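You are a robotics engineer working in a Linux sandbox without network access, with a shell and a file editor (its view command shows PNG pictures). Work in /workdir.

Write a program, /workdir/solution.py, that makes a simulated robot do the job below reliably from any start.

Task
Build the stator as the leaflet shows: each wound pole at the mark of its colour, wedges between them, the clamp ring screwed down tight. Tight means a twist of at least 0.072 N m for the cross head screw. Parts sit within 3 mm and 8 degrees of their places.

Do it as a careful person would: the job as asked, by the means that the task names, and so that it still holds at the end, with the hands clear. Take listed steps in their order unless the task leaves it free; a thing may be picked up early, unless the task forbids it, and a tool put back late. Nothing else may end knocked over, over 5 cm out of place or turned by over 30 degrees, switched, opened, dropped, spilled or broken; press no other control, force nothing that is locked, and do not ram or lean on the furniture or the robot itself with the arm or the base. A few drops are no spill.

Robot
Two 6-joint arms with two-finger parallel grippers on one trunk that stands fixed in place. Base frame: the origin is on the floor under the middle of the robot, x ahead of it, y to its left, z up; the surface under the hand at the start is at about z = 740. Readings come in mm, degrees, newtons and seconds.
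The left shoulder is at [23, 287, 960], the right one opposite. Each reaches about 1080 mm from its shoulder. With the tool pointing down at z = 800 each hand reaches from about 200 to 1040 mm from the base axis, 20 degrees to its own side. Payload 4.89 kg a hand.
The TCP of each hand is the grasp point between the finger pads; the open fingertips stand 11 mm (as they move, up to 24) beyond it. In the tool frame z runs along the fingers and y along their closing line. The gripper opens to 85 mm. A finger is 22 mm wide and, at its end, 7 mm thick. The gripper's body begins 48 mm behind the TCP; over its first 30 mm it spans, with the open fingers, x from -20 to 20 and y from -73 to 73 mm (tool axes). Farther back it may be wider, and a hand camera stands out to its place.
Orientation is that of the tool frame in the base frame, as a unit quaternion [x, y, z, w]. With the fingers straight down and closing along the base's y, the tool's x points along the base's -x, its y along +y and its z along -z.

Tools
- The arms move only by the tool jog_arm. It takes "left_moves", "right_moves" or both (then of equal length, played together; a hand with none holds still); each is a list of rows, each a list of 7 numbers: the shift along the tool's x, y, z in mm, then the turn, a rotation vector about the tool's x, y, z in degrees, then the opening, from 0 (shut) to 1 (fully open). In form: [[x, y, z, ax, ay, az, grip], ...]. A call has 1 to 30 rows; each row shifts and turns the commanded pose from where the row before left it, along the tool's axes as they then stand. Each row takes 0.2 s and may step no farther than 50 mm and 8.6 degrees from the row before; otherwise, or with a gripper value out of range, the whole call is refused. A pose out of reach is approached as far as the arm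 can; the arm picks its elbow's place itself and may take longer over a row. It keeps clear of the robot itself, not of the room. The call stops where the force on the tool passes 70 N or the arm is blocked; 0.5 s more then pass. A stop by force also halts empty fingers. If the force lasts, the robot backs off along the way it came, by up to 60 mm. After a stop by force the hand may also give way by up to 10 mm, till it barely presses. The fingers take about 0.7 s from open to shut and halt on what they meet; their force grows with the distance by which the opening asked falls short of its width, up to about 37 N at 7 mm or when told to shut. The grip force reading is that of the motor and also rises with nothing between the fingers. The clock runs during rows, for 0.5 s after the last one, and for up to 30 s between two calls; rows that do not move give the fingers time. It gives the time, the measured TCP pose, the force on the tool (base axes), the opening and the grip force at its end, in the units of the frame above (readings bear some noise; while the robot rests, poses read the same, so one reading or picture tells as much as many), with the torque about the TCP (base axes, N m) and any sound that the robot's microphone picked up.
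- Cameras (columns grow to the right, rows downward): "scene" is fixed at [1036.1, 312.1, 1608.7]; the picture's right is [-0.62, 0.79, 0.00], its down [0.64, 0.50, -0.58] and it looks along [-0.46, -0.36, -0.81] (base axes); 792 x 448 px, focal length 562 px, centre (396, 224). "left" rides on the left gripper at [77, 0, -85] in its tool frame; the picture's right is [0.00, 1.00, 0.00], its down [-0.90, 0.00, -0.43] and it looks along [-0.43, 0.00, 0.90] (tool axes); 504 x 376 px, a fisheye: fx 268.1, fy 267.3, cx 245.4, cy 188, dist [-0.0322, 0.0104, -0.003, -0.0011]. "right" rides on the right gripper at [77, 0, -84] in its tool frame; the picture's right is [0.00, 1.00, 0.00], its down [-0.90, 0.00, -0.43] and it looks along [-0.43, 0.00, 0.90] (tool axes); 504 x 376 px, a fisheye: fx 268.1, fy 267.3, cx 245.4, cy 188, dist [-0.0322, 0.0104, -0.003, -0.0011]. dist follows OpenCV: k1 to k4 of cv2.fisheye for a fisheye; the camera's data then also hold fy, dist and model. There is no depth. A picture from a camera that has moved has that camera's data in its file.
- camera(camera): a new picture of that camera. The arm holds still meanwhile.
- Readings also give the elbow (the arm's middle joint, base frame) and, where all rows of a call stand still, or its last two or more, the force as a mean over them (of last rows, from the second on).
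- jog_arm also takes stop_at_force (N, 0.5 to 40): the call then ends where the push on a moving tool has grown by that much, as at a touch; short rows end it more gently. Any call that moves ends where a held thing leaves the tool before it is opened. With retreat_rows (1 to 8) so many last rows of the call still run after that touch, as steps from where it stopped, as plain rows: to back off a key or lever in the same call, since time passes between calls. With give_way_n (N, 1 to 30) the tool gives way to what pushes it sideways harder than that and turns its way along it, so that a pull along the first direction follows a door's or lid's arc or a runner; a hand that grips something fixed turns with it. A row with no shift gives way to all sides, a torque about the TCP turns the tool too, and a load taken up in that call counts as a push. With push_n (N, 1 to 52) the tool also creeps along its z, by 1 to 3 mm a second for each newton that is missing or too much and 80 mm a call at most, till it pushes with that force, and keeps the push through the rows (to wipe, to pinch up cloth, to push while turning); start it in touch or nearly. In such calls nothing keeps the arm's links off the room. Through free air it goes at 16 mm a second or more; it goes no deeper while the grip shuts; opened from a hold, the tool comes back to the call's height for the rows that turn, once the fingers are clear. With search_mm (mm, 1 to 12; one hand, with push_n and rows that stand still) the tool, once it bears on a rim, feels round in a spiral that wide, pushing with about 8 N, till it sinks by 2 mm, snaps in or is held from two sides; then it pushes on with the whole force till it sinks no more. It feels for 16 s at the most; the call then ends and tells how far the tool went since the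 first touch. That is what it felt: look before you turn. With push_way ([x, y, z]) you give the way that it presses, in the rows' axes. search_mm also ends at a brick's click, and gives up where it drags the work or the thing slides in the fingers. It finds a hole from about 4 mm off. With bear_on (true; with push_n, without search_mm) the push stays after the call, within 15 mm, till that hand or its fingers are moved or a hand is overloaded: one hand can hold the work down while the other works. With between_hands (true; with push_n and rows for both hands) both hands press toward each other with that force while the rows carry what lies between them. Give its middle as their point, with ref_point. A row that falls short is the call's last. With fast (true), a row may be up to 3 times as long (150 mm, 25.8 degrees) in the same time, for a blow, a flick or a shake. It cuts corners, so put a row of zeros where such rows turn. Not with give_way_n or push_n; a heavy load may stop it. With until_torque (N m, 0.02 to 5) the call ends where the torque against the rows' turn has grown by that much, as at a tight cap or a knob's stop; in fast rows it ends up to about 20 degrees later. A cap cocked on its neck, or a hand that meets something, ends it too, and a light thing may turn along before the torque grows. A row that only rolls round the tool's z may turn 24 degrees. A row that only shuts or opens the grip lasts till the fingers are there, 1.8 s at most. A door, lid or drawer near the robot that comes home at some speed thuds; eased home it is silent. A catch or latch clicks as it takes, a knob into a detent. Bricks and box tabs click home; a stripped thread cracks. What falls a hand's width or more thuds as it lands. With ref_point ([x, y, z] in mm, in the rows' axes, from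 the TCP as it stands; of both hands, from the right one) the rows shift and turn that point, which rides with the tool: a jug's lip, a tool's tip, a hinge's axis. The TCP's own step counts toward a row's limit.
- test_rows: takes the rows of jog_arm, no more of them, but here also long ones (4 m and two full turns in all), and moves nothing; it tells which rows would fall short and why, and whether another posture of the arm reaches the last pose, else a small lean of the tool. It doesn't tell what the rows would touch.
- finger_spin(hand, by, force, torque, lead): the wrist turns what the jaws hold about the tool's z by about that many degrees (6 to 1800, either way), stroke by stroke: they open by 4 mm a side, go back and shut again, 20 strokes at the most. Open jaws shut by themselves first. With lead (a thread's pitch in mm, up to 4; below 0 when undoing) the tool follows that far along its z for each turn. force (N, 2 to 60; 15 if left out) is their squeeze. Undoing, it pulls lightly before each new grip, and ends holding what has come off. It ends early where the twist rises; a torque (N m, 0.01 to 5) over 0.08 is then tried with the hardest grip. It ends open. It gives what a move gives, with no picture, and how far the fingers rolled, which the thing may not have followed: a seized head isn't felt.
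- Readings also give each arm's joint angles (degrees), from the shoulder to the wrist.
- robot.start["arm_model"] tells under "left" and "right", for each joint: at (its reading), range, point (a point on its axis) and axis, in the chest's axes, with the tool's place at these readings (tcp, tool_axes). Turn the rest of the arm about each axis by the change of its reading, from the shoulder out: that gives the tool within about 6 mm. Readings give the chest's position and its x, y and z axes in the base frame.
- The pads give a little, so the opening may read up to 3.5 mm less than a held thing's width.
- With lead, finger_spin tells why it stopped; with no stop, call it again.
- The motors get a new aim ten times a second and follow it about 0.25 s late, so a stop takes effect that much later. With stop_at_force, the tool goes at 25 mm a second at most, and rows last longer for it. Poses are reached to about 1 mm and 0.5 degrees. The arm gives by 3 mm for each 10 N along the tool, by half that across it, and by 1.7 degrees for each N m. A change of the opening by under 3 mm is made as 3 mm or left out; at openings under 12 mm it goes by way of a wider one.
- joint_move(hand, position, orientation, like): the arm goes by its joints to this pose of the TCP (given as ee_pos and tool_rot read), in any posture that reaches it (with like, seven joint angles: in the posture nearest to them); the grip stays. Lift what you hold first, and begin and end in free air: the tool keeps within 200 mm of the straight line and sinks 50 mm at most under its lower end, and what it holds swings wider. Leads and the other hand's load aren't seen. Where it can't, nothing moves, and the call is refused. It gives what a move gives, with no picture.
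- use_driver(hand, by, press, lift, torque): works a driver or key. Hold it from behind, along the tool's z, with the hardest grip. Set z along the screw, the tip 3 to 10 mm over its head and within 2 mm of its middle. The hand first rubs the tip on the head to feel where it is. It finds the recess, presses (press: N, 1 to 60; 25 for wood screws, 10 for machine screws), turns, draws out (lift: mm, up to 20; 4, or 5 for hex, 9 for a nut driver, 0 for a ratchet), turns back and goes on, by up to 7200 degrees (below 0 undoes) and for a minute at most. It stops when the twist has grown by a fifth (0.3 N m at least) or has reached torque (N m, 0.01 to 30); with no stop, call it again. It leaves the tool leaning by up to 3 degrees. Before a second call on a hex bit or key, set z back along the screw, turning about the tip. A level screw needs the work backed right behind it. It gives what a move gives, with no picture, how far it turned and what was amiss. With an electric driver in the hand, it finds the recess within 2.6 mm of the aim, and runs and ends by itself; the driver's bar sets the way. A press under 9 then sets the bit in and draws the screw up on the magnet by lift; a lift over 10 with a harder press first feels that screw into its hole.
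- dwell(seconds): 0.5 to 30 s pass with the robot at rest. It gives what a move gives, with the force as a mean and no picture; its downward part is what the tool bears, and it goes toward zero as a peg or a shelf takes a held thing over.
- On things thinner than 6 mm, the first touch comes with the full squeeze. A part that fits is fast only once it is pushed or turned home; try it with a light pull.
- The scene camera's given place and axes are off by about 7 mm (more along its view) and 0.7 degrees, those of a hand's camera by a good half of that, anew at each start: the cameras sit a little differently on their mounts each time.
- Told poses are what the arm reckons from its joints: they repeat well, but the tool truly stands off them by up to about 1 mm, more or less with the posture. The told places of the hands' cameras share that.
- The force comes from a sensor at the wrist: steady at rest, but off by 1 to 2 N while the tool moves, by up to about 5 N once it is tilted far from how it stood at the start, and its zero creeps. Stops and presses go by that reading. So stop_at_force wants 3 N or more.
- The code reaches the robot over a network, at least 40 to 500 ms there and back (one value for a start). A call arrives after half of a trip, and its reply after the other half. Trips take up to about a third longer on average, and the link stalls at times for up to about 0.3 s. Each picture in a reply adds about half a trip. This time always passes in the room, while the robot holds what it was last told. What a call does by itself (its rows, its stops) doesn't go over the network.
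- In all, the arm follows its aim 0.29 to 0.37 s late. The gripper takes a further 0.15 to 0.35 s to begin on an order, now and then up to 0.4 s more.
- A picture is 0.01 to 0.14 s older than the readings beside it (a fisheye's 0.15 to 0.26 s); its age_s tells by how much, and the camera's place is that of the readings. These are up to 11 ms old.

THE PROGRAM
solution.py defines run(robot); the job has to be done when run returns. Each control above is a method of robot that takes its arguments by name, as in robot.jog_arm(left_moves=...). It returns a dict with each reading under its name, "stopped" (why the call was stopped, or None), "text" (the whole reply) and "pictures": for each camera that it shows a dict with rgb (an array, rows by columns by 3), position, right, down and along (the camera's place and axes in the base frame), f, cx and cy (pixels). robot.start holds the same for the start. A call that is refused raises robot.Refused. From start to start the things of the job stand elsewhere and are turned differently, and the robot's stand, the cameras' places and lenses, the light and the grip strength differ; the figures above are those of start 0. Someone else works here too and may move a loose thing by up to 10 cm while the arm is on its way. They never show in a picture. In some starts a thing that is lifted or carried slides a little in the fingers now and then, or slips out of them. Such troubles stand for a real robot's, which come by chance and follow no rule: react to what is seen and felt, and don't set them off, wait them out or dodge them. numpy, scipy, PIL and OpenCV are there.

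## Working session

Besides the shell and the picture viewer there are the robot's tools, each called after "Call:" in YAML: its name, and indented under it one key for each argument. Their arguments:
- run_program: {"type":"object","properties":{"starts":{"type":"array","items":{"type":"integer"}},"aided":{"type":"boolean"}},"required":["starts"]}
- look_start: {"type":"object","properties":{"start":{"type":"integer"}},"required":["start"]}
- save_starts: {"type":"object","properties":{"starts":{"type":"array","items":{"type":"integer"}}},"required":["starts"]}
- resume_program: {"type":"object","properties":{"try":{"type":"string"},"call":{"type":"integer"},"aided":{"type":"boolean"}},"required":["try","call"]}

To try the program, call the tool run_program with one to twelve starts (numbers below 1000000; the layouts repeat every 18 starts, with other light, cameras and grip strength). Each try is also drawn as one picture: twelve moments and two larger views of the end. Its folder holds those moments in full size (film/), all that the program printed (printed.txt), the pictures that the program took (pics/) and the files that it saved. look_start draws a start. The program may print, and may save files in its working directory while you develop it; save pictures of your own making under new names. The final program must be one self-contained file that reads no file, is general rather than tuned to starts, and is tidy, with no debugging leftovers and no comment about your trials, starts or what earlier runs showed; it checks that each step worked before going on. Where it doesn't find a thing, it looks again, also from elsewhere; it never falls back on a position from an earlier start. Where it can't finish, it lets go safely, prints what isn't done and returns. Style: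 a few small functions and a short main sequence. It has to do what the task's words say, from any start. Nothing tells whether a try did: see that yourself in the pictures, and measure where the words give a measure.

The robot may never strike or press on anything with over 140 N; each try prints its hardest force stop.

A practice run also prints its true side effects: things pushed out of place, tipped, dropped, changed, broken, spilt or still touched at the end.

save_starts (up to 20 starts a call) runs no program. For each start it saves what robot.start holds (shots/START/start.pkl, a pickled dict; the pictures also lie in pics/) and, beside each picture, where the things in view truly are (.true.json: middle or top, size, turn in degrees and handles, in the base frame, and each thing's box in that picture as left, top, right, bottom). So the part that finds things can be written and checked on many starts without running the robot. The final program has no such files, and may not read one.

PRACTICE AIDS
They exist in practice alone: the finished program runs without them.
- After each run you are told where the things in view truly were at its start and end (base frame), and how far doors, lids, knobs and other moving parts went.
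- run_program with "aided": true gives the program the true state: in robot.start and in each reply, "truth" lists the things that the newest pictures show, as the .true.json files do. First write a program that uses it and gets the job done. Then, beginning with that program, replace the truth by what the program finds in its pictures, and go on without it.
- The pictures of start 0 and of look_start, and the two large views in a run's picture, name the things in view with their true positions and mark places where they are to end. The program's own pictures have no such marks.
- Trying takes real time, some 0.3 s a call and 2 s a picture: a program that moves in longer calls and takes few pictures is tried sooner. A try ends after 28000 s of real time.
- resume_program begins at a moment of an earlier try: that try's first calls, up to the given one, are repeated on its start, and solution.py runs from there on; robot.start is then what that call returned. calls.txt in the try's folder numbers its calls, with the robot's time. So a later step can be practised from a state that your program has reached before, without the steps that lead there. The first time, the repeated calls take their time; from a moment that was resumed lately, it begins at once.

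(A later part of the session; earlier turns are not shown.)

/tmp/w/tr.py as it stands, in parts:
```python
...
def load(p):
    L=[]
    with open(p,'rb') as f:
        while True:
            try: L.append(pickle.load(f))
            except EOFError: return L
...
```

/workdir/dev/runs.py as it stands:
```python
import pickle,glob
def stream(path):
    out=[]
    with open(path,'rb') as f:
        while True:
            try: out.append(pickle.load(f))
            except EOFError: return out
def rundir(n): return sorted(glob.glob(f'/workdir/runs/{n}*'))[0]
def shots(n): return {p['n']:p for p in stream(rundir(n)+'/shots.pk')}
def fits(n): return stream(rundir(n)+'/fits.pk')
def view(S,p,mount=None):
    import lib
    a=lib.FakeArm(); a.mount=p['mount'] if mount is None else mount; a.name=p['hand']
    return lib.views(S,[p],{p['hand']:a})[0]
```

```bash
cd /workdir; cat dev/debug.py | sed -n 1,200p | cut -c1-220
```

```text
# ================================================================== DEBUG
import pickle as _pk, sys as _sys, os as _os, traceback as _tb
_D = dict(shots=0, calls=0, t=0, truth=None)
def _r(x, n=1): return np.round(np.asarray(x, float), n).tolist()
def _who(depth=2):
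    f = _sys._getframe(depth); names = []
    while f and len(names) < 2:
        n = f.f_code.co_name
        if not n.startswith(('_', '<')) and n not in ('play', 'line'): names.append(n)
        f = f.f_back
    return '/'.join(names[::-1])
def _log(*a):
    with open('log.txt', 'a') as f: print(f"[{_D['calls']} {_D['t']:.0f}s]", *a, file=f)
def _watch(r, n):
    arm = _D.get('arms', {}).get(n); T = pose(r[n + '_ee_pos']); T[:3, :3] = Rotation.from_quat(r[n + '_tool_rot']).as_matrix()
    if arm is None or arm.thing is None or not r.get('truth') or arm.opening: _D['held'] = None; return
    k = arm.thing.kind; L = [t for t in r['truth'] if k.name.split()[-1] in t['name'] and k.name.split()[0] in t['name']]
    h = _D.get('held'); c = apply(arm.held, (k.shape.points.min(0) + k.shape.points.max(0)) / 2) if h is None else h[0]
    if not L: return
    t = min(L, key=lambda t: norm(apply(inv(T), t['centre']) - c)); d = apply(inv(T), t['centre']) - c
    if h is None:
        if norm(d) < 25: _D['held'] = (c + d, t['tilt'])
    elif k is not DRIVER and (2.5 < norm(d) < 25 or r[n + '_gripper_width'] < 3):
        _log('SLID', k.name, _who(3), 'tool', _r(d), 'base', _r(T[:3, :3] @ d), 'tilt', h[1], '->', t['tilt'], 'at', t['centre'], 'w', r[n + '_gripper_width']); _D['held'] = (c + d, t['tilt'])
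_ainit = Arm.__init__
def _ainit2(s, robot, name): _ainit(s, robot, name); _D.setdefault('arms', {})[name] = s
Arm.__init__ = _ainit2
_see = see_held
def see_held(arm):
    old = arm.held; v = _see(arm); d = step_between(old, arm.held)
    if arm.thing.kind is DRIVER: _log('TIP', _r(place(arm.held)), 'axis', _r(step_between(inv(GRIP), arm.held)[3:5]), 'pad', _r(apply(inv(arm.held), (0, 0, 6))))
    elif abs(d[2]) > 2 or norm(d[3:]) > 2.5: _log('NOTE seen slid', arm.thing.kind.name, _r(d))
    return v
_turn = turn_screw
def turn_screw(arm, head, stroke, idle, careful):
    if _D.get('idle') is not idle: _D['idle'] = idle; _log('IDLE', _r(idle, 2))
    a = tip_of(arm); r = _turn(arm, head, stroke, idle, careful)
    t = min([t for t in _D['truth'] or [] if 'screw' in t['name']], key=lambda t: gap(t['centre'], head), default=None)
    _log('STROKE', 'tip', _r(a - head), '->', _r(tip_of(arm) - head), 'held' if r else '', t and gap(t['centre'], head) < 9 and (t['yaw'], t['foot_top_z'], _r(np.array(t['centre'][:2]) - head[:2])))
    return r
class _Robot:
    def __init__(s, robot): s.robot = robot; s.start = robot.start; s.Refused = robot.Refused
    def __getattr__(s, name):
        def call(**kw):
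            r = getattr(s.robot, name)(**kw); _D['calls'] += 1; _D['t'] = r.get('time', _D['t'])
            if r.get('truth'): _D['truth'] = r['truth']
            if name != 'camera':
                n = 'left' if 'left_moves' in kw else 'right'; rows = kw.get(n + '_moves', [])
                opts = {k: v for k, v in kw.items() if k in ('push_n', 'search_mm', 'stop_at_force', 'until_torque')}
                extra = {k: v for k, v in r.items() if not k.startswith(('left', 'right', 'chest', 'text', 'time', 'truth', 'pictures', 'stopped', 'arm_model', 'stops so'))}
                with open('moves.pk', 'ab') as f: _pk.dump(dict(who=_who(), name=name, kw=kw, call=_D['calls'], r={k: v for k, v in r.items() if k not in ('pictures', 'arm_model')}), f)
                _watch(r, n)
                _log('  mv', _who(), n[0], len(rows), opts or '', r[n + '_ee_pos'], 'F', r[n + '_contact_force'], 'Mz', r[n + '_torque'][2], 'w', r[n + '_gripper_width'], (r['stopped'] or '')[:110], extra or '')
            else: _D['pic'] = r['pictures'][kw['camera']]
            return r
        return call
_look = Arm.look
def _look2(self):
    v = _look(self); v.n = _D['shots']; _D['shots'] += 1
    p = dict(_D['pic']); p.update(tag=_who(), hand=self.name, T=self.pose, width=self.width, truth=_D['truth'], mount=self.mount, n=v.n, call=_D['calls'])
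    with open('shots.pk', 'ab') as f: _pk.dump(p, f)
    return v
Arm.look = _look2
_fit = fit
def _true_near(T, shape):
    c = apply(T, (shape.points.min(0) + shape.points.max(0)) / 2)
    L = [t for t in _D['truth'] or [] if norm(np.array(t['centre']) - c) < 22]
    t = min(L, key=lambda t: norm(np.array(t['centre']) - c), default=None)
    return '' if t is None else f"| true {t['name'][:9]} d{_r(np.array(t['centre']) - c)} yaw {t['yaw']} tilt {t['tilt']} z {t['foot_top_z']}"
def fit(shape, T, views, spans, pivot=None, grain=1.0):
    R, s = _fit(shape, T, views, spans, pivot, grain); who = _who()
    if 'calibrate' not in who:
        P = pose(place(T)) if pivot is None else pivot
        d = step_between(np.eye(4), inv(P) @ R @ inv(T) @ P); s0 = rating([v.scorer(shape, T) for v in views], T[None])[0]
        name = next((k.name for k in (*PARTS, JIG, DRIVER, LEAFLET, STAND) if k.shape is shape), 'driver' if shape is DRIVER_MARKS else 'fscrew' if shape is FALLEN_SCREW else '')
        if not ('locate' in who or 'lying' in who) or s > 0.3 and 'fallen' not in who: _log('FIT', who, name, 'pic', [v.n for v in views], f'{s0:.2f}->{s:.2f}', 'd', _r(d), 'at', _r(place(R)), round(float(np.degrees(np.a
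        if 'sightings' not in who:
          with open('fits.pk', 'ab') as f: _pk.dump(dict(who=who, name=name, pics=[v.n for v in views], T=T, R=R, s=s, s0=s0, spans=spans, pivot=pivot, edges=shape.edges, spots=shape.spots, boxes=shape.boxes, mount=views
    return R, s
_calibrate = calibrate
def calibrate(views, jig):
    jig = _calibrate(views, jig)
    _log('CAL', _r(place(jig)), _r(np.degrees(np.arctan2(jig[1, 0], jig[0, 0])), 2), {a.name: _r(step_between(np.eye(4), a.mount), 2) + _r(a.gains, 2) for a in {v.arm for v in views}})
    return jig
_lf = locate_fallen
def locate_fallen(guess, views):
    import time; t0 = time.process_time(); T, s = _lf(guess, views); sh = guess.kind.shape
    _log('FALLEN', guess.kind.name, 'pics', [v.n for v in views], 'guess', _r(guess.middle, 0), f'{s:.2f}', _r(sh.middle(T)), 'head', _r(heading(T[:3, 2]), 0), 'tilt', _r(np.degrees(np.arccos(np.clip(T[2, 2], -1, 1))), 0
    return T, s
_choose = choose_plan
def choose_plan(bench, thing, seats):
    p = _choose(bench, thing, seats)
    _log('PLAN', thing.kind.name, _r(place(thing.pose), 0), p and (p.arm.name, p.grasp.cost, _r(place(p.goal), 0), _r(p.arm.posture(thing.pose @ p.grasp.before)[0], 0)))
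    return p
_finit = Failure.__init__
def _finit2(s, *a): _finit(s, *a); _log('FAILURE', *a)
Failure.__init__ = _finit2
_KINDS = {k.name: k for k in (*PARTS, JIG, DRIVER, LEAFLET, STAND, FENCE)}
def _checkpoint(bench, tag):
    st = dict(jig=bench.jig, fixed=[(t.kind.name, t.pose) for t in bench.fixed], loose=[(t.kind.name, t.pose) for t in bench.loose], layers={h: bench.chart.layer(h) for h in (0, 12)},
              arms=[(a.mount, a.opening) for a in bench.arms], gains=[a.gains for a in bench.arms], blanks=bench.blanks, holders=[(t.kind is HOLDERS[WEDGE], t.pose) for t in bench.holders], surveys=bench.surveys, D={k: _
    _pk.dump(st, open(f"state{_D['calls']}.pkl", 'wb')); _log('STATE', tag)
_bring = bring
def bring(bench, seats, kind):
    _checkpoint(bench, kind.name); return _bring(bench, seats, kind)
_press = press_home
def press_home(arm, thing, over):
    if over != 22: _log('NOTE feeling for a slipped', thing.kind.name)
    _press(arm, thing, over); c = thing.kind.shape.middle(thing.pose)
    t = min([t for t in _D['truth'] or [] if thing.kind.name.split()[-1] in t['name']], key=lambda t: norm(t['centre'] - c), default=None)
    _log('SEAT', thing.kind.name, t and norm(t['centre'] - c) < 20 and (_r(t['centre'] - c), t['tilt'], t['foot_top_z']))
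_tighten = tighten_screws
def tighten_screws(bench):
    _checkpoint(bench, 'driver')
    if not _os.path.exists('/workdir/dev/NODRIVER'): return _tighten(bench)
_RESUME = None
if _RESUME:
    def _explore(bench):
        st = _pk.load(open(_RESUME, 'rb')); bench.jig = st['jig']; bench.surveys = st['surveys']; _D.update(st['D'])
        bench.fixed, bench.loose = ([Thing(_KINDS[n], T) for n, T in st[k]] for k in ('fixed', 'loose'))
        bench.driver = [t for t in bench.fixed if t.kind is DRIVER][0]; bench.chart = Chart([]); bench.chart.layers = {12: st['layers'][0], **st['layers']}
        if not any(t.kind is STAND for t in bench.fixed): bench.fixed.append(Thing(STAND, moved(bench.driver.pose, -6 * UP)))
        if not any(t.kind is FENCE for t in bench.fixed): bench.fixed.append(Thing(FENCE, bench.jig))
        bench.stand = [t for t in bench.fixed if t.kind is STAND][0]
        for a, (m, o) in zip(bench.arms, st['arms']): a.mount, a.opening = m, o
        for a, g in zip(bench.arms, st.get("gains", [])): a.gains = g
        bench.blanks = st.get("blanks", []); bench.holders = [Thing(HOLDERS[WEDGE if w else SCREW], T) for w, T in st.get("holders", [])]
    Bench.explore = _explore
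    _install = install
    def install(bench, kind, seats):
        seats = [s for s in seats if not any(t.kind is kind and norm(place(t.pose) - place(bench.jig @ s[0])) < 5 for t in bench.fixed)]
        if seats: _install(bench, kind, seats)
_run = run
def run(robot):
    try: _run(_Robot(robot))
    except Exception: _log(_tb.format_exc()); raise
    import resource; _log('END', resource.getrusage(0).ru_maxrss // 1024, 'MB')
```

```bash
cd /workdir; grep -E 'SEAT screw' runs/058_start10015/log.txt; awk -F'[][ ]' '$2>=1216 && $2<=1250' runs/058_start10015/log.txt | cut -c1-230 | grep -v idle_twists
```

```text
[425 734s] SEAT screw ([-7.1, 1.8, 3.0], 80, [790.0, 803.0])
[450 767s] SEAT screw ([-0.0, 2.0, 0.0], 0, [785.0, 803.0])
[471 796s] SEAT screw False
[1216 2019s]   mv turn_screw/jog r 1  [595.7, -81.6, 984.6] F [-0.4, 1.5, 9.0] Mz 0.13 w 31.9  
[1216 2019s] STROKE tip [-0.3, -0.3, -7.4] -> [-0.2, 0.2, -8.0] held (104.0, [780.0, 798.0], [0.1, 0.0])
[1217 2020s]   mv swing_back/jog r 1  [595.6, -81.7, 1005.4] F [1.2, 1.6, 1.3] Mz 0.17 w 31.9  
[1218 2021s]   mv swing_back/jog r 3  [598.0, -80.1, 1005.1] F [0.4, 0.7, 1.1] Mz 0.1 w 31.9  
[1219 2021s] FIT see_held/see_held driver pic [125] 0.63->0.67 d [-0.9, -0.1, 0.2, 0.1, -0.0, 0.0] at [594.1, -76.4, 815.7] 118 
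[1219 2021s] FIT see_held/see_held driver pic [125] 0.65->0.67 d [-0.4, 0.0, 0.2, 0.0, 0.1, -0.0] at [594.1, -76.5, 815.7] 118 
[1219 2021s] TIP [128.2, 2.3, 139.4] axis [0.4, 0.9] pad [0.3, -0.8, 185.1]
[1220 2027s]   mv travel/jog r 17  [656.8, -193.8, 1008.5] F [2.4, 1.3, 1.7] Mz -0.01 w 31.9  
[1221 2027s] FIT see_held/see_held driver pic [126] 0.47->0.63 d [-0.1, -0.6, 0.1, -0.2, -0.2, -0.0] at [660.2, -192.7, 819.1] 9 
[1221 2027s] FIT see_held/see_held driver pic [126] 0.61->0.63 d [-0.1, 0.0, 0.1, -0.0, -0.2, -0.0] at [660.2, -192.7, 819.1] 9 
[1221 2027s] TIP [127.8, 1.1, 139.8] axis [0.2, 0.6] pad [0.3, -0.2, 185.0]
[1236 2046s] FIT see_held/see_held driver pic [127] 0.42->0.63 d [-0.6, 0.2, -0.6, 0.2, 0.0, -0.0] at [661.3, -192.4, 818.0] 106 
[1236 2046s] FIT see_held/see_held driver pic [127] 0.45->0.63 d [-0.6, 0.0, -0.6, 0.0, 0.0, 0.0] at [661.3, -192.4, 818.0] 106 
[1236 2046s] TIP [128.7, 1.9, 139.8] axis [0.4, 0.7] pad [0.9, -0.3, 185.6]
[1236 2046s] FIT drive_screw/seeming_shift clamp ring pic [127] 0.50->0.58 d [-1.1, 1.1, -0.0, 0.0, 0.0, -0.0] at [658.9, -114.7, 788.0] 0 | true clamp rin d[8.1, 13.2, 0.0] yaw -60.0 tilt 0 z [788.0, 798.0]
[1237 2048s]   mv set_tip/jog r 1  [660.9, -193.5, 996.1] F [0.7, 0.8, 1.6] Mz 0.15 w 31.9  
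[1238 2049s]   mv set_tip/jog r 1  [662.3, -192.8, 995.6] F [0.4, 0.8, 1.4] Mz 0.12 w 31.9  
[1239 2052s]   mv lower/jog r 17 {'stop_at_force': 3} [662.9, -192.3, 986.4] F [0.9, 1.4, 1.9] Mz 0.17 w 31.9 stopped in row 12 (right hand): the force on the tool changed by as much as was asked; the commanded pose now  
[1239 2052s] IDLE [0.13, 0.15, 0.14, 0.13, 0.11, 0.08, 0.03, -0.01, 0.0, -0.07, -0.03, -0.08, -0.09, -0.08]
[1240 2058s]   mv turn_screw/jog r 26 {'push_n': 10, 'until_torque': 0.47} [657.5, -188.4, 983.2] F [-0.7, -3.7, 11.2] Mz -0.06 w 31.9  
[1240 2058s] STROKE tip [0.9, 0.2, -6.6] -> [-0.1, -2.4, -9.8]  (52.0, [787.0, 809.0], [-0.0, 3.7])
[1241 2059s]   mv swing_back/jog r 2  [658.1, -188.9, 1004.3] F [0.8, -1.6, -2.2] Mz -0.05 w 31.9  
[1242 2065s]   mv swing_back/jog r 25  [661.0, -191.9, 1004.8] F [0.6, 0.9, 1.3] Mz 0.12 w 31.9  
[1243 2065s] FIT see_held/see_held driver pic [128] 0.45->0.64 d [-0.2, 0.3, -0.7, -0.0, 0.2, -0.0] at [657.9, -189.0, 814.1] 106 
[1243 2065s] FIT see_held/see_held driver pic [128] 0.48->0.64 d [0.3, 0.0, -0.8, 0.0, 0.4, -0.0] at [658.0, -189.0, 814.1] 106 
[1243 2065s] TIP [128.4, 0.6, 141.0] axis [-0.1, 0.2] pad [1.1, -0.6, 186.3]
[1244 2070s]   mv travel/jog r 17  [945.3, -176.8, 1021.9] F [1.9, 0.8, 1.9] Mz -0.02 w 31.9  
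[1245 2070s] FIT see_held/see_held driver pic [129] 0.51->0.59 d [-0.2, -0.5, 0.2, -0.1, -0.1, -0.0] at [949.6, -176.3, 831.5] 0 
[1245 2070s] FIT see_held/see_held driver pic [129] 0.57->0.58 d [0.3, 0.0, 0.2, 0.0, 0.1, -0.0] at [949.4, -176.4, 831.4] 0 
[1245 2070s] TIP [128.2, -0.2, 140.9] axis [-0.2, 0.1] pad [1.3, -0.1, 186.1]
[1246 2073s]   mv set_in/jog r 2  [945.1, -174.5, 996.4] F [2.0, 0.6, 2.0] Mz 0.01 w 31.9  
[1247 2075s]   mv settle/jog r 1  [945.9, -175.8, 995.4] F [2.3, 0.7, 1.9] Mz 0.02 w 31.9  
[1248 2076s]   mv settle/jog r 1  [945.1, -175.7, 995.7] F [2.2, 0.6, 2.0] Mz 0.01 w 31.9  
[1249 2083s]   mv lower/jog r 30 {'stop_at_force': 4} [945.1, -175.1, 936.4] F [2.5, 0.7, 3.4] Mz 0.0 w 31.9 stopped in row 30 (right hand): the force on the tool changed by as much as was asked; the commanded pose now  
[1250 2084s]   mv fingers/jog r 1  [945.1, -175.2, 936.4] F [2.3, 0.8, 2.8] Mz 0.0 w 60.0  
```

```bash
cd /workdir; cat /tmp/w/tr.py; cat dev/pics.py; python3 - <<'E'
import pickle
f=open('runs/058_start10015/moves.pk','rb')
last=None
while True:
    try: m=pickle.load(f)
    except EOFError: break
    t=m['r'].get('truth')
    if t and m['call']>400 and m['call']<1300:
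        s=[(x['centre'],x['foot_top_z'],x['tilt']) for x in t if 'screw' in x['name'] and 'driver' not in x['name'] and x['centre'][1]<-170]
        if s and s!=last: print(m['call'],m['who'],s); last=s
E
```

```text
import pickle, sys, numpy as np
def load(p):
    L=[]
    with open(p,'rb') as f:
        while True:
            try: L.append(pickle.load(f))
            except EOFError: return L
run=sys.argv[1]; lo=int(sys.argv[2]); hi=int(sys.argv[3]); name=sys.argv[4]
for m in load(f'/workdir/runs/{run}/shots.pk'):
    if lo<=m['call']<=hi:
        print(m['n'], m['call'], m['tag'], [(t['centre'], t['tilt']) for t in m['truth'] or [] if name in t['name']])
import sys; sys.path.insert(0,'/workdir/dev')
import runs, numpy as np
from PIL import Image
# pics.py RUN scale cols n...
S=runs.shots(sys.argv[1]); sc=float(sys.argv[2]); cols=int(sys.argv[3])
ims=[Image.fromarray(S[int(n)]['rgb']) for n in sys.argv[4:]]
ims=[i.resize((int(i.width*sc),int(i.height*sc)),Image.LANCZOS) for i in ims]
w,h=ims[0].size; W=Image.new('RGB',(w*cols,h*((len(ims)+cols-1)//cols)))
for n,i in enumerate(ims): W.paste(i,((n%cols)*w,(n//cols)*h))
W.save('/tmp/m.png')
414 travel/jog [([662.0, -191.0, 827.0], [818.0, 837.0], 2)]
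416 set_in/jog [([659.0, -193.0, 812.0], [803.0, 821.0], 2)]
417 lower/jog [([659.0, -192.0, 796.0], [787.0, 805.0], 1)]
418 fingers/jog [([656.0, -189.0, 797.0], [787.0, 808.0], 47)]
423 lower/jog [([656.0, -188.0, 797.0], [786.0, 808.0], 49)]
424 lower/jog [([653.0, -190.0, 797.0], [790.0, 803.0], 80)]
443 lower/jog [([653.0, -190.0, 797.0], [790.0, 803.0], 81)]
444 fingers/jog [([654.0, -190.0, 796.0], [789.0, 804.0], 80)]
503 turn_screw/jog [([655.0, -190.0, 796.0], [789.0, 803.0], 80)]
510 turn_screw/jog [([655.0, -189.0, 796.0], [789.0, 803.0], 80)]
549 lower/jog [([655.0, -190.0, 796.0], [789.0, 803.0], 80)]
574 turn_screw/jog [([655.0, -189.0, 796.0], [789.0, 803.0], 80)]
580 lower/jog [([654.0, -190.0, 796.0], [789.0, 804.0], 79)]
603 swing_back/jog [([654.0, -189.0, 796.0], [789.0, 804.0], 79)]
631 turn_screw/jog [([654.0, -190.0, 796.0], [789.0, 804.0], 79)]
666 lower/jog [([654.0, -189.0, 796.0], [789.0, 804.0], 79)]
675 lower/jog [([655.0, -189.0, 796.0], [789.0, 803.0], 79)]
681 lower/jog [([655.0, -190.0, 796.0], [789.0, 803.0], 80)]
691 turn_screw/jog [([655.0, -189.0, 796.0], [789.0, 803.0], 80)]
693 turn_screw/jog [([655.0, -190.0, 796.0], [789.0, 803.0], 80)]
700 lower/jog [([655.0, -189.0, 796.0], [789.0, 803.0], 80)]
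701 turn_screw/jog [([655.0, -189.0, 796.0], [790.0, 803.0], 80)]
706 turn_screw/jog [([655.0, -189.0, 796.0], [789.0, 803.0], 80)]
707 turn_screw/jog [([655.0, -190.0, 796.0], [789.0, 803.0], 80)]
708 turn_screw/jog [([654.0, -189.0, 796.0], [789.0, 803.0], 79)]
713 turn_screw/jog [([654.0, -189.0, 796.0], [789.0, 804.0], 79)]
1239 lower/jog [([654.0, -189.0, 797.0], [789.0, 805.0], 63)]
1240 turn_screw/jog [([659.0, -187.0, 798.0], [787.0, 809.0], 29)]
1241 swing_back/jog [([659.0, -187.0, 797.0], [786.0, 808.0], 42)]
1281 lower/jog [([659.0, -186.0, 797.0], [786.0, 808.0], 43)]
1282 turn_screw/jog [([663.0, -188.0, 798.0], [787.0, 809.0], 37)]
1283 swing_back/jog [([662.0, -188.0, 797.0], [786.0, 808.0], 44)]
1289 lower/jog [([662.0, -188.0, 797.0], [786.0, 808.0], 39)]
1290 turn_screw/jog [([662.0, -189.0, 797.0], [786.0, 808.0], 29)]
1291 swing_back/jog [([661.0, -189.0, 796.0], [785.0, 806.0], 24)]
1296 lower/jog [([661.0, -189.0, 796.0], [785.0, 806.0], 28)]
1297 turn_screw/jog [([663.0, -190.0, 797.0], [787.0, 807.0], 33)]
1298 swing_back/jog [([662.0, -190.0, 796.0], [786.0, 807.0], 29)]
```

```bash
cd /workdir; awk -F'[][ ]' '$2>=408 && $2<=426' runs/058_start10015/log.txt | cut -c1-250 ; echo; grep -E 'SLID|FAILURE|NOTE|STATE screw|SEAT screw' runs/058_start10020/log.txt | cut -c1-200 | head -12
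```

```text
[408 709s] FIT bring/approach screw pic [48] 0.11->0.37 d [1.5, -0.6, 0.0, 0.0, 0.0, 0.0] at [505.7, 74.9, 744.0] 0 | true cross hea d[0.3, 0.1, -0.1] yaw -180.0 tilt 0 z [744.0, 762.0]
[408 709s] PLAN screw [506.0, 75.0, 744.0] ('right', 0.0, [660.0, -192.0, 785.0], [36.0, 553.0, 782.0, 0.0, 0.0, 114.0])
[409 710s]   mv take/jog r 1  [505.6, 75.6, 807.5] F [0.8, 0.4, 0.6] Mz 0.01 w 20.9  
[410 712s]   mv take/jog r 9 {'stop_at_force': 5} [505.8, 74.5, 782.3] F [0.3, 0.5, 0.2] Mz 0.04 w 20.9  
[411 714s]   mv fingers/jog r 1  [505.7, 74.5, 782.3] F [0.4, 0.3, 0.7] Mz 0.04 w 8.7  
[412 715s]   mv lift/jog r 3  [505.8, 74.4, 807.4] F [0.7, 0.5, 0.0] Mz 0.01 w 8.7  
[413 716s]   mv travel/jog r 2  [505.2, 74.2, 857.3] F [0.8, 0.0, 0.3] Mz 0.01 w 8.7  
[414 718s]   mv travel/jog r 8  [661.9, -191.3, 856.7] F [0.3, 0.4, 0.6] Mz 0.01 w 8.7  
[415 718s] FIT see_held/see_held screw pic [49] 0.15->0.29 d [-1.2, -0.9, -0.0, -0.0, -0.0, -0.0] at [663.2, -191.5, 818.4] -29 | true cross hea d[-1.2, 0.6, -0.5] yaw 149.0 tilt 2 z [818.0, 837.0]
[415 718s] FIT set_in/seeming_shift clamp ring pic [49] 0.48->0.60 d [0.4, -1.8, -0.0, 0.0, 0.0, -0.0] at [660.3, -117.6, 788.0] 0 | true clamp rin d[6.7, 16.1, 0.0] yaw -60.0 tilt 0 z [788.0, 798.0]
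[416 720s]   mv set_in/jog r 1  [659.0, -193.0, 841.2] F [0.5, 0.3, 0.5] Mz 0.06 w 8.7  
[417 722s]   mv lower/jog r 11 {'stop_at_force': 4} [659.4, -192.3, 825.6] F [1.7, 2.9, 1.5] Mz 0.02 w 8.7 stopped in row 11 (right hand): the force on the tool changed by as much as was asked; the commanded pose now  
[418 724s]   mv fingers/jog r 1  [659.0, -193.5, 826.0] F [0.8, 0.5, 0.5] Mz 0.0 w 14.4  
[419 725s]   mv release/jog r 2  [659.1, -193.3, 850.7] F [0.4, 0.5, 0.4] Mz 0.01 w 14.4  
[420 726s]   mv release/jog r 2  [659.2, -193.4, 876.2] F [0.6, 0.1, 0.7] Mz 0.0 w 14.4  
[421 727s]   mv fingers/jog r 1  [659.2, -193.4, 876.3] F [0.3, 0.1, 0.5] Mz 0.01 w 0.0  
[422 728s]   mv press_home/jog r 2  [659.9, -191.2, 848.2] F [0.7, 0.2, 0.8] Mz 0.03 w 0.0  
[423 731s]   mv lower/jog r 14 {'stop_at_force': 4} [660.5, -190.9, 830.0] F [0.7, 0.6, 2.2] Mz 0.02 w 0.0 stopped in row 13 (right hand): the force on the tool changed by as much as was asked; the commanded pose now  
[424 733s]   mv lower/jog r 5 {'stop_at_force': 12} [659.9, -191.6, 825.8] F [0.8, 0.6, 0.5] Mz 0.03 w 0.0 stopped in row 5 (right hand): the force on the tool changed by as much as was asked; the commanded pose now l 
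[425 734s]   mv press_home/jog r 2  [659.7, -191.5, 857.6] F [0.1, 0.1, 0.2] Mz 0.02 w 0.0  
[425 734s] SEAT screw ([-7.1, 1.8, 3.0], 80, [790.0, 803.0])
[425 734s] STATE screw
[425 734s] PLAN screw [469.0, 75.0, 744.0] ('right', 0.0, [594.0, -78.0, 785.0], [38.0, 528.0, 782.0, 0.0, 0.0, 112.0])
[425 734s] PLAN screw [469.0, 75.0, 744.0] ('right', 0.0, [594.0, -78.0, 785.0], [38.0, 528.0, 782.0, 0.0, 0.0, 112.0])
[426 736s]   mv fingers/jog r 1  [659.5, -191.5, 858.3] F [0.2, 0.3, 0.0] Mz 0.02 w 20.9  

[193 358s] NOTE seen slid blue pole [-0.2, 5.3, 0.1, 5.1, -0.0, 0.0]
[300 542s] SLID wedge travel/jog tool [27.2, -14.2, 65.3] base [-27.3, 14.7, -65.2] tilt 1 -> 0 at [506.0, -18.0, 783.0] w 0.0
[301 544s] FAILURE the wedge slipped out of the fingers
[406 744s] STATE screw
[430 777s] SEAT screw ([-0.4, -0.5, 0.0], 0, [785.0, 803.0])
[430 777s] STATE screw
[450 806s] SEAT screw ([-0.3, -0.4, 0.0], 0, [785.0, 803.0])
[450 806s] STATE screw
[470 836s] FAILURE the screw does not sit in its place
[550 992s] STATE screw
[550 992s] FAILURE a screw was not found
[630 1150s] STATE screw
```

```bash
cd /workdir; cat dev/src/50*; grep -n -i 'screw' dev/src/20* dev/src/10* dev/src/30* dev/src/40*
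```

```text
# ------------------------------------------------------------------ the parts

# the tool's pose on a part before the fingers shut and after, when they have turned it square
Grasp = namedtuple("Grasp", "before after width cost")


def pinches(spots, lowest, width, half_length, cost=0.0, tilts=(0, 15, 30, 45)):
    """Grasps at (point, yaw) spots, with the pads' lowest corner at a height in the part's frame.

    A tilt that puts the camera over a narrow part hides its sides, and so costs more.
    """
    grasps = []
    for (point, yaw), tilt, sign in product(spots, tilts, (1, -1)):
        if tilt or sign > 0:
            lead = sign * min(11, half_length + 1) * (1 - tilt / 60) if tilt else 11
            T = moved(pointing(yaw, sign * tilt), np.r_[point[:2], lowest] - polar(lead, yaw))
            T = T @ pose((-11 * sign, 0, -finger_length(width)))
            grasps.append(Grasp(T, T, width, cost + tilt + (40 if sign < 0 and half_length < 10 else 0)))
    return grasps


def pinches_lying(shape, rest, heights, lowest, end_lifts=(0,)):
    """Grasps from above on a part that lies: across it at heights on its axis, and end to end."""
    points = apply(rest, shape.points)
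    middle, (length, width, _) = (points.min(0) + points.max(0)) / 2, np.ptp(points, axis=0)
    spots = [((apply(rest, height * UP)[0], middle[1]), yaw) for height in heights for yaw in (0, 180)]
    grasps = pinches(spots, lowest, width, length / 3, 60)
    for lift, aside in product(end_lifts, (0, 7, -7)):
        spots = [(middle + (0, aside, 0), yaw) for yaw in (90, 270)]
        grasps += pinches(spots, lowest + lift, length, width / 3, 75 + 5 * (lift + abs(aside)))
    return [grasp._replace(before=inv(rest) @ grasp.before, after=inv(rest) @ grasp.after) for grasp in grasps]


def round_about(step, radius=0.0, first=0):
    """Spots to pinch at, all round a circle or its centre, with the fingers closing along its radius."""
    quarters = (90, 270) if radius else (90,)
    return [(polar(radius, a), a + quarter) for a in range(first, first + 360, step) for quarter in quarters]


@dataclass(frozen=True)
class Descent:
    """Heights over a thing's place as it is put there."""
    entry: float  # where the hand stops to look
    bite: float  # where the thing may first meet something
    caught: float  # below which it is guided, and falls home if let go
    drop: float = 0.0  # where it is let go
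    feels: int = 0  # at how many ledges the arm may feel round for the way in


@dataclass(eq=False)
class Kind:
    """A kind of thing: how it is found, held and put in."""
    name: str
    shape: Shape
    signs: list = ()  # colour, height, inner and outer radius of what marks it from above
    strays: list = ()  # and once it has fallen, where those would fail
    count: int = 1
    faint: float = 0.0  # the least rating of a sighting from afar
    sure: float = 0.0  # the least rating of a sighting from close by
    turn: float = 0.0  # how far its yaw must be searched
    stands: float = 0.0  # its height over the table where it waits
    margin: float = 4.0  # how wide a berth the hand gives it
    grasps: list = ()
    play: float = 16.0  # how much wider than it the fingers open to take it
    slack: float = 8.0  # and to let it go
    descent: Descent = None  # into its seat
    tops: list = ()  # points on its top, to press it home by
    rests: list = ()  # how it may lie once it has fallen over
    slides: tuple = ((0, 0, 7, 0, 5, 0), (4, 0, 7, 0, 5, 0))  # how it may slide and turn between the pads


def pole_kind(colour):
    shape, tilts = pole_shape(colour), (0, 15, 30, 45, 55)
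    square = pinches(round_about(180), 46, 12, 8, 0, tilts) + pinches(round_about(180, first=90), 46, 15, 6, 12, tilts)
    askew = [Grasp(pose(yaw=angle) @ grasp.after, grasp.after, 15, grasp.cost + 40 + abs(angle))
             for grasp in square if grasp.cost >= 30 for angle in range(-42, 43, 6)]
    rests = [shape.lying(roll) for roll in (0, 40, -40, 90, -90, 127, -127, 180)]
    grasps = square + askew + [grasp for rest in rests for grasp in pinches_lying(shape, rest, [23.5], 4)]
    signs = [(colour, 50, 0, 10), (colour, 25, 0, 16), ("no " + colour, 40, 34, 44), ("wood", 10, 34, 44)]
    strays = [(colour, 20, 0, 14), ("no " + colour, 20, 34, 44)]
    return Kind(colour + " pole", shape, signs, strays, count=2, faint=0.15, sure=0.36, turn=180, grasps=grasps,
                descent=Descent(70, 40, 18, feels=2), tops=[(0, 0, 57)], rests=rests)


def disc_kind():
    signs = [("grey", 2, 24, 44), ("grey", 2, 44, 48), ("wood", 2, 54, 64)]
    grasps = pinches(round_about(10), 5, 40.6, 10, tilts=(0, 10, 20, 30, 38, 45, 52))
    return Kind("disc", disc_shape(), signs, faint=0.52, sure=0.5, grasps=grasps, slack=9,
                descent=Descent(58, 46, 10, 5), tops=[polar(18.6, a, 18) for a in range(0, 360, 30)])


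def ring_kind():
    signs = [("grey", 10, 55, 65), ("wood", 5, 0, 44), ("wood", 5, 72, 82)]
    grasps = pinches(round_about(120, 59.5, 90), 3, 13.5, 10, tilts=(0, 10, 20))
    return Kind("clamp ring", ring_shape(), signs, faint=0.5, sure=0.5, turn=60, grasps=grasps,
                descent=Descent(40, 24, 17.5, 15), tops=[polar(65, a, 10) for a in (90, 210, 330)])


def wedge_kind():
    """On its broad face a wedge gives no hold across; it is then taken by its ends and rolled over."""
    shape, signs = wedge_shape(), [("green", 55, 0, 6), ("green", 35, 0, 6)]
    rests, grasps = [shape.lying(roll) for roll in (0, 90, -90, 120, -120)], pinches(round_about(180), 43, 14, 8)
    for rest in rests:
        grasps += pinches_lying(shape, rest, [] if rest is rests[0] else [35], 2, (0, 7))
    return Kind("wedge", shape, signs, [("green", 8, 0, 14)], count=6, faint=0.27, sure=0.42, turn=180, stands=4,
                grasps=grasps, play=12, slack=5, descent=Descent(70, 52, 26, 17), tops=[(2, 0, 55)], rests=rests)


def screw_kind():
    shape = screw_shape()
    signs = [("steel", 15, 0, 4), ("pine", 9, 8, 14), ("no steel", 9, 9, 15), ("no green", 20, 0, 20)]
    strays = [("grey", 6, 0, 5), ("all wood", 2, 12, 20), ("all wood", 2, 20, 28), ("no grey", 2, 14, 24)]
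    rest = shape.lying(0, 80)
    grasps = pinches(round_about(30), 13.7, 8.5, 4, tilts=(0, 15, 23, 30)) + pinches_lying(shape, rest, [15.3], 2)
    return Kind("screw", shape, signs, strays, count=3, faint=0.13, sure=0.25, stands=4, grasps=grasps, play=12,
                slack=6, descent=Descent(34, 14, 4), tops=[(0, 0, 18)], rests=[rest], slides=())


def driver_kind():
    """The driver is held aslant from behind to work with it; the other holds move it where it lies."""
    shape = driver_shape()
    holds = [moved(pointing(yaw, 43), 170 * UP) for yaw in range(0, 360, 10)]
    holds += [moved(pointing(yaw, tilt), 150 * UP) @ pose(yaw=half_turn)
              for tilt, yaw, half_turn in product((90, 70, 110, 130), (0, 20, -20), (0, 180))]
    signs = [("red", 200, 0, 12), ("pine", 55, 8, 16), ("red", 105, 0, 8)]
    strays = [("red", 14, 0, 8), ("no red", 14, 24, 32), ("dark", 14, 16, 44)]
    return Kind("driver", shape, signs, strays, faint=0.25, sure=0.3, stands=6, margin=14, play=28, slack=28,
                grasps=[Grasp(backed(T, 12), backed(T, 12), 32, 0) for T in holds], descent=Descent(85, 55, 12),
                rests=[shape.lying(0)], slides=[(8, 0, 42, 1, 10, 0)])


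JIG = Kind("jig", jig_shape(), [("grey", RIM, 52, 66)] + [(colour, 8, 72, 92) for colour in POLE_ANGLES], sure=0.4)
LEAFLET = Kind("leaflet", leaflet_shape(), margin=16)
POLES = {colour: pole_kind(colour) for colour in POLE_ANGLES}
DISC, WEDGE, RING, SCREW, DRIVER = disc_kind(), wedge_kind(), ring_kind(), screw_kind(), driver_kind()
DRIVER_MARKS, FALLEN_SCREW = driver_marks(), screw_shape(bare=True)
FENCE = Kind("edge of the work", Shape(6).prism(circle(WORK, sides=36), 44, 45), margin=8)  # other things lie beyond
STAND = Kind("driver's stand", stand_shape(), sure=0.28)
HOLDERS = {kind: Kind("holder", Shape(4).prism(rectangle(-half, half, half), 0, height, "pine"))
           for kind, half, height in ((WEDGE, 25, 15), (SCREW, 18, 8))}  # as much of one as goes with each part
PARTS = (DISC, *POLES.values(), WEDGE, RING, SCREW)
SET_DOWN, PUT_BACK = Descent(30, 16, 20), Descent(30, 16, 4)  # onto the table, and into a holder


@dataclass(eq=False)
class Thing:
    kind: Kind
    pose: np.ndarray

    @property
    def lies(self):
        return self.pose[2, 2] < 0.9

    @property
    def fell(self):
        """Whether it lies, or stands on the table rather than in its holder."""
        return self.lies or self.pose[2, 3] < TABLE + self.kind.stands - 2

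    @property
    def middle(self):
        return self.kind.shape.middle(self.pose)

    @property
    def points(self):
        return apply(self.pose, self.kind.shape.points)

    @property
    def looks(self):
        return FALLEN_SCREW if self.kind is SCREW and self.fell else self.kind.shape


def steps():
    """The leaflet's steps: each a kind of part and its seats in the jig, with a seat's like poses."""
    def seat(radius, angle, height, turn=360):
        return [pose(polar(radius, angle, height), angle + yaw) for yaw in range(0, 360, turn)]

    yield DISC, [seat(0, 0, 8, 30)]
    for colour, angles in POLE_ANGLES.items():
        yield POLES[colour], [seat(41.1, a, 10) for a in angles]
    yield WEDGE, [seat(44, a, 10) for a in range(30, 360, 60)]
    yield RING, [seat(0, 0, RIM, 120)]
    yield SCREW, [seat(LUG_RADIUS, a, 45, 30) for a in LUG_ANGLES]

dev/src/20_shapes.py:146:def screw_shape(bare=False):
dev/src/20_shapes.py:147:    """A screw; only on the bare table does the colour of its sides set it off."""
dev/src/10_geometry.py:1:"""Builds the six pole stator in its jig: disc, poles, wedges, clamp ring and screws.
```

```bash
cd /workdir; awk -F'[][ ]' '$2>=455 && $2<=472' runs/058_start10020/log.txt | cut -c1-250 ; python3 - <<'E'
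import pickle
f=open('runs/058_start10020/moves.pk','rb')
last=None
while True:
    try: m=pickle.load(f)
    except EOFError: break
    t=m['r'].get('truth')
    if t and m['call']>455 and m['call']<500:
        s=[(x['centre'],x['foot_top_z'],x['tilt']) for x in t if 'screw' in x['name'] and 'driver' not in x['name']]
        if s and s!=last: print(m['call'],m['who'],s); last=s
E
```

```text
[455 812s]   mv take/jog r 2  [434.4, 75.3, 806.5] F [0.4, -0.2, 0.3] Mz 0.02 w 20.6  
[456 814s]   mv take/jog r 9 {'stop_at_force': 5} [434.8, 76.0, 782.6] F [0.4, -0.4, -0.2] Mz 0.02 w 20.6  
[457 816s]   mv fingers/jog r 1  [434.7, 76.0, 782.6] F [0.1, -0.3, -0.1] Mz 0.02 w 8.8  
[458 817s]   mv lift/jog r 3  [434.7, 76.0, 807.1] F [0.0, -0.1, -0.6] Mz 0.0 w 8.8  
[459 818s]   mv travel/jog r 2  [434.8, 75.9, 857.1] F [0.4, 0.3, -0.3] Mz 0.0 w 8.8  
[460 821s]   mv travel/jog r 9  [726.2, -76.0, 857.0] F [0.2, 0.0, 0.0] Mz 0.01 w 8.8  
[461 821s] FIT see_held/see_held screw pic [61] 0.24->0.30 d [0.2, 1.5, 0.0, -0.0, -0.0, 0.0] at [724.9, -76.8, 818.4] -30 
[461 821s] FIT set_in/seeming_shift clamp ring pic [61] 0.38->0.53 d [2.2, -3.3, -0.0, 0.0, 0.0, 0.0] at [662.5, -117.8, 788.0] 0 | true clamp rin d[5.5, 16.2, 0.0] yaw -60.0 tilt 0 z [788.0, 798.0]
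[462 822s]   mv set_in/jog r 1  [726.7, -75.6, 841.6] F [0.4, -0.3, 0.0] Mz 0.01 w 8.8  
[463 825s]   mv lower/jog r 11 {'stop_at_force': 4} [726.3, -75.5, 824.2] F [-1.2, 0.1, 0.7] Mz 0.0 w 8.8 stopped in row 11 (right hand): the force on the tool changed by as much as was asked; the commanded pose now  
[464 827s]   mv fingers/jog r 1  [726.5, -75.5, 824.5] F [0.1, -0.5, 0.2] Mz 0.0 w 14.7  
[465 828s]   mv release/jog r 2  [726.5, -75.9, 849.4] F [0.3, -0.3, -0.3] Mz 0.0 w 14.7  
[466 829s]   mv release/jog r 2  [726.7, -75.9, 874.5] F [0.1, -0.2, -0.2] Mz 0.01 w 14.7  
[467 830s]   mv fingers/jog r 1  [726.7, -75.8, 874.6] F [0.0, -0.3, -0.4] Mz 0.01 w 0.0  
[468 832s]   mv press_home/jog r 2  [725.8, -75.2, 849.0] F [0.2, -0.1, 0.2] Mz 0.01 w 0.0  
[469 835s]   mv lower/jog r 14 {'stop_at_force': 4} [726.2, -75.6, 820.9] F [0.0, -0.5, 0.2] Mz 0.01 w 0.0  
[470 836s]   mv press_home/jog r 2  [725.7, -76.7, 857.8] F [0.1, -0.2, 0.0] Mz 0.01 w 0.0  
[470 836s] FAILURE the screw does not sit in its place
[471 838s]   mv travel/jog r 2  [725.4, -76.7, 929.3] F [-0.1, -0.8, -0.4] Mz 0.0 w 0.0  
[472 842s]   mv travel/jog r 17  [349.9, -398.4, 1151.0] F [0.2, 0.1, 0.2] Mz 0.02 w 0.0  
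456 take/jog [([594.0, -77.0, 794.0], [785.0, 803.0], 0), ([660.0, -191.0, 794.0], [785.0, 803.0], 0)]
```

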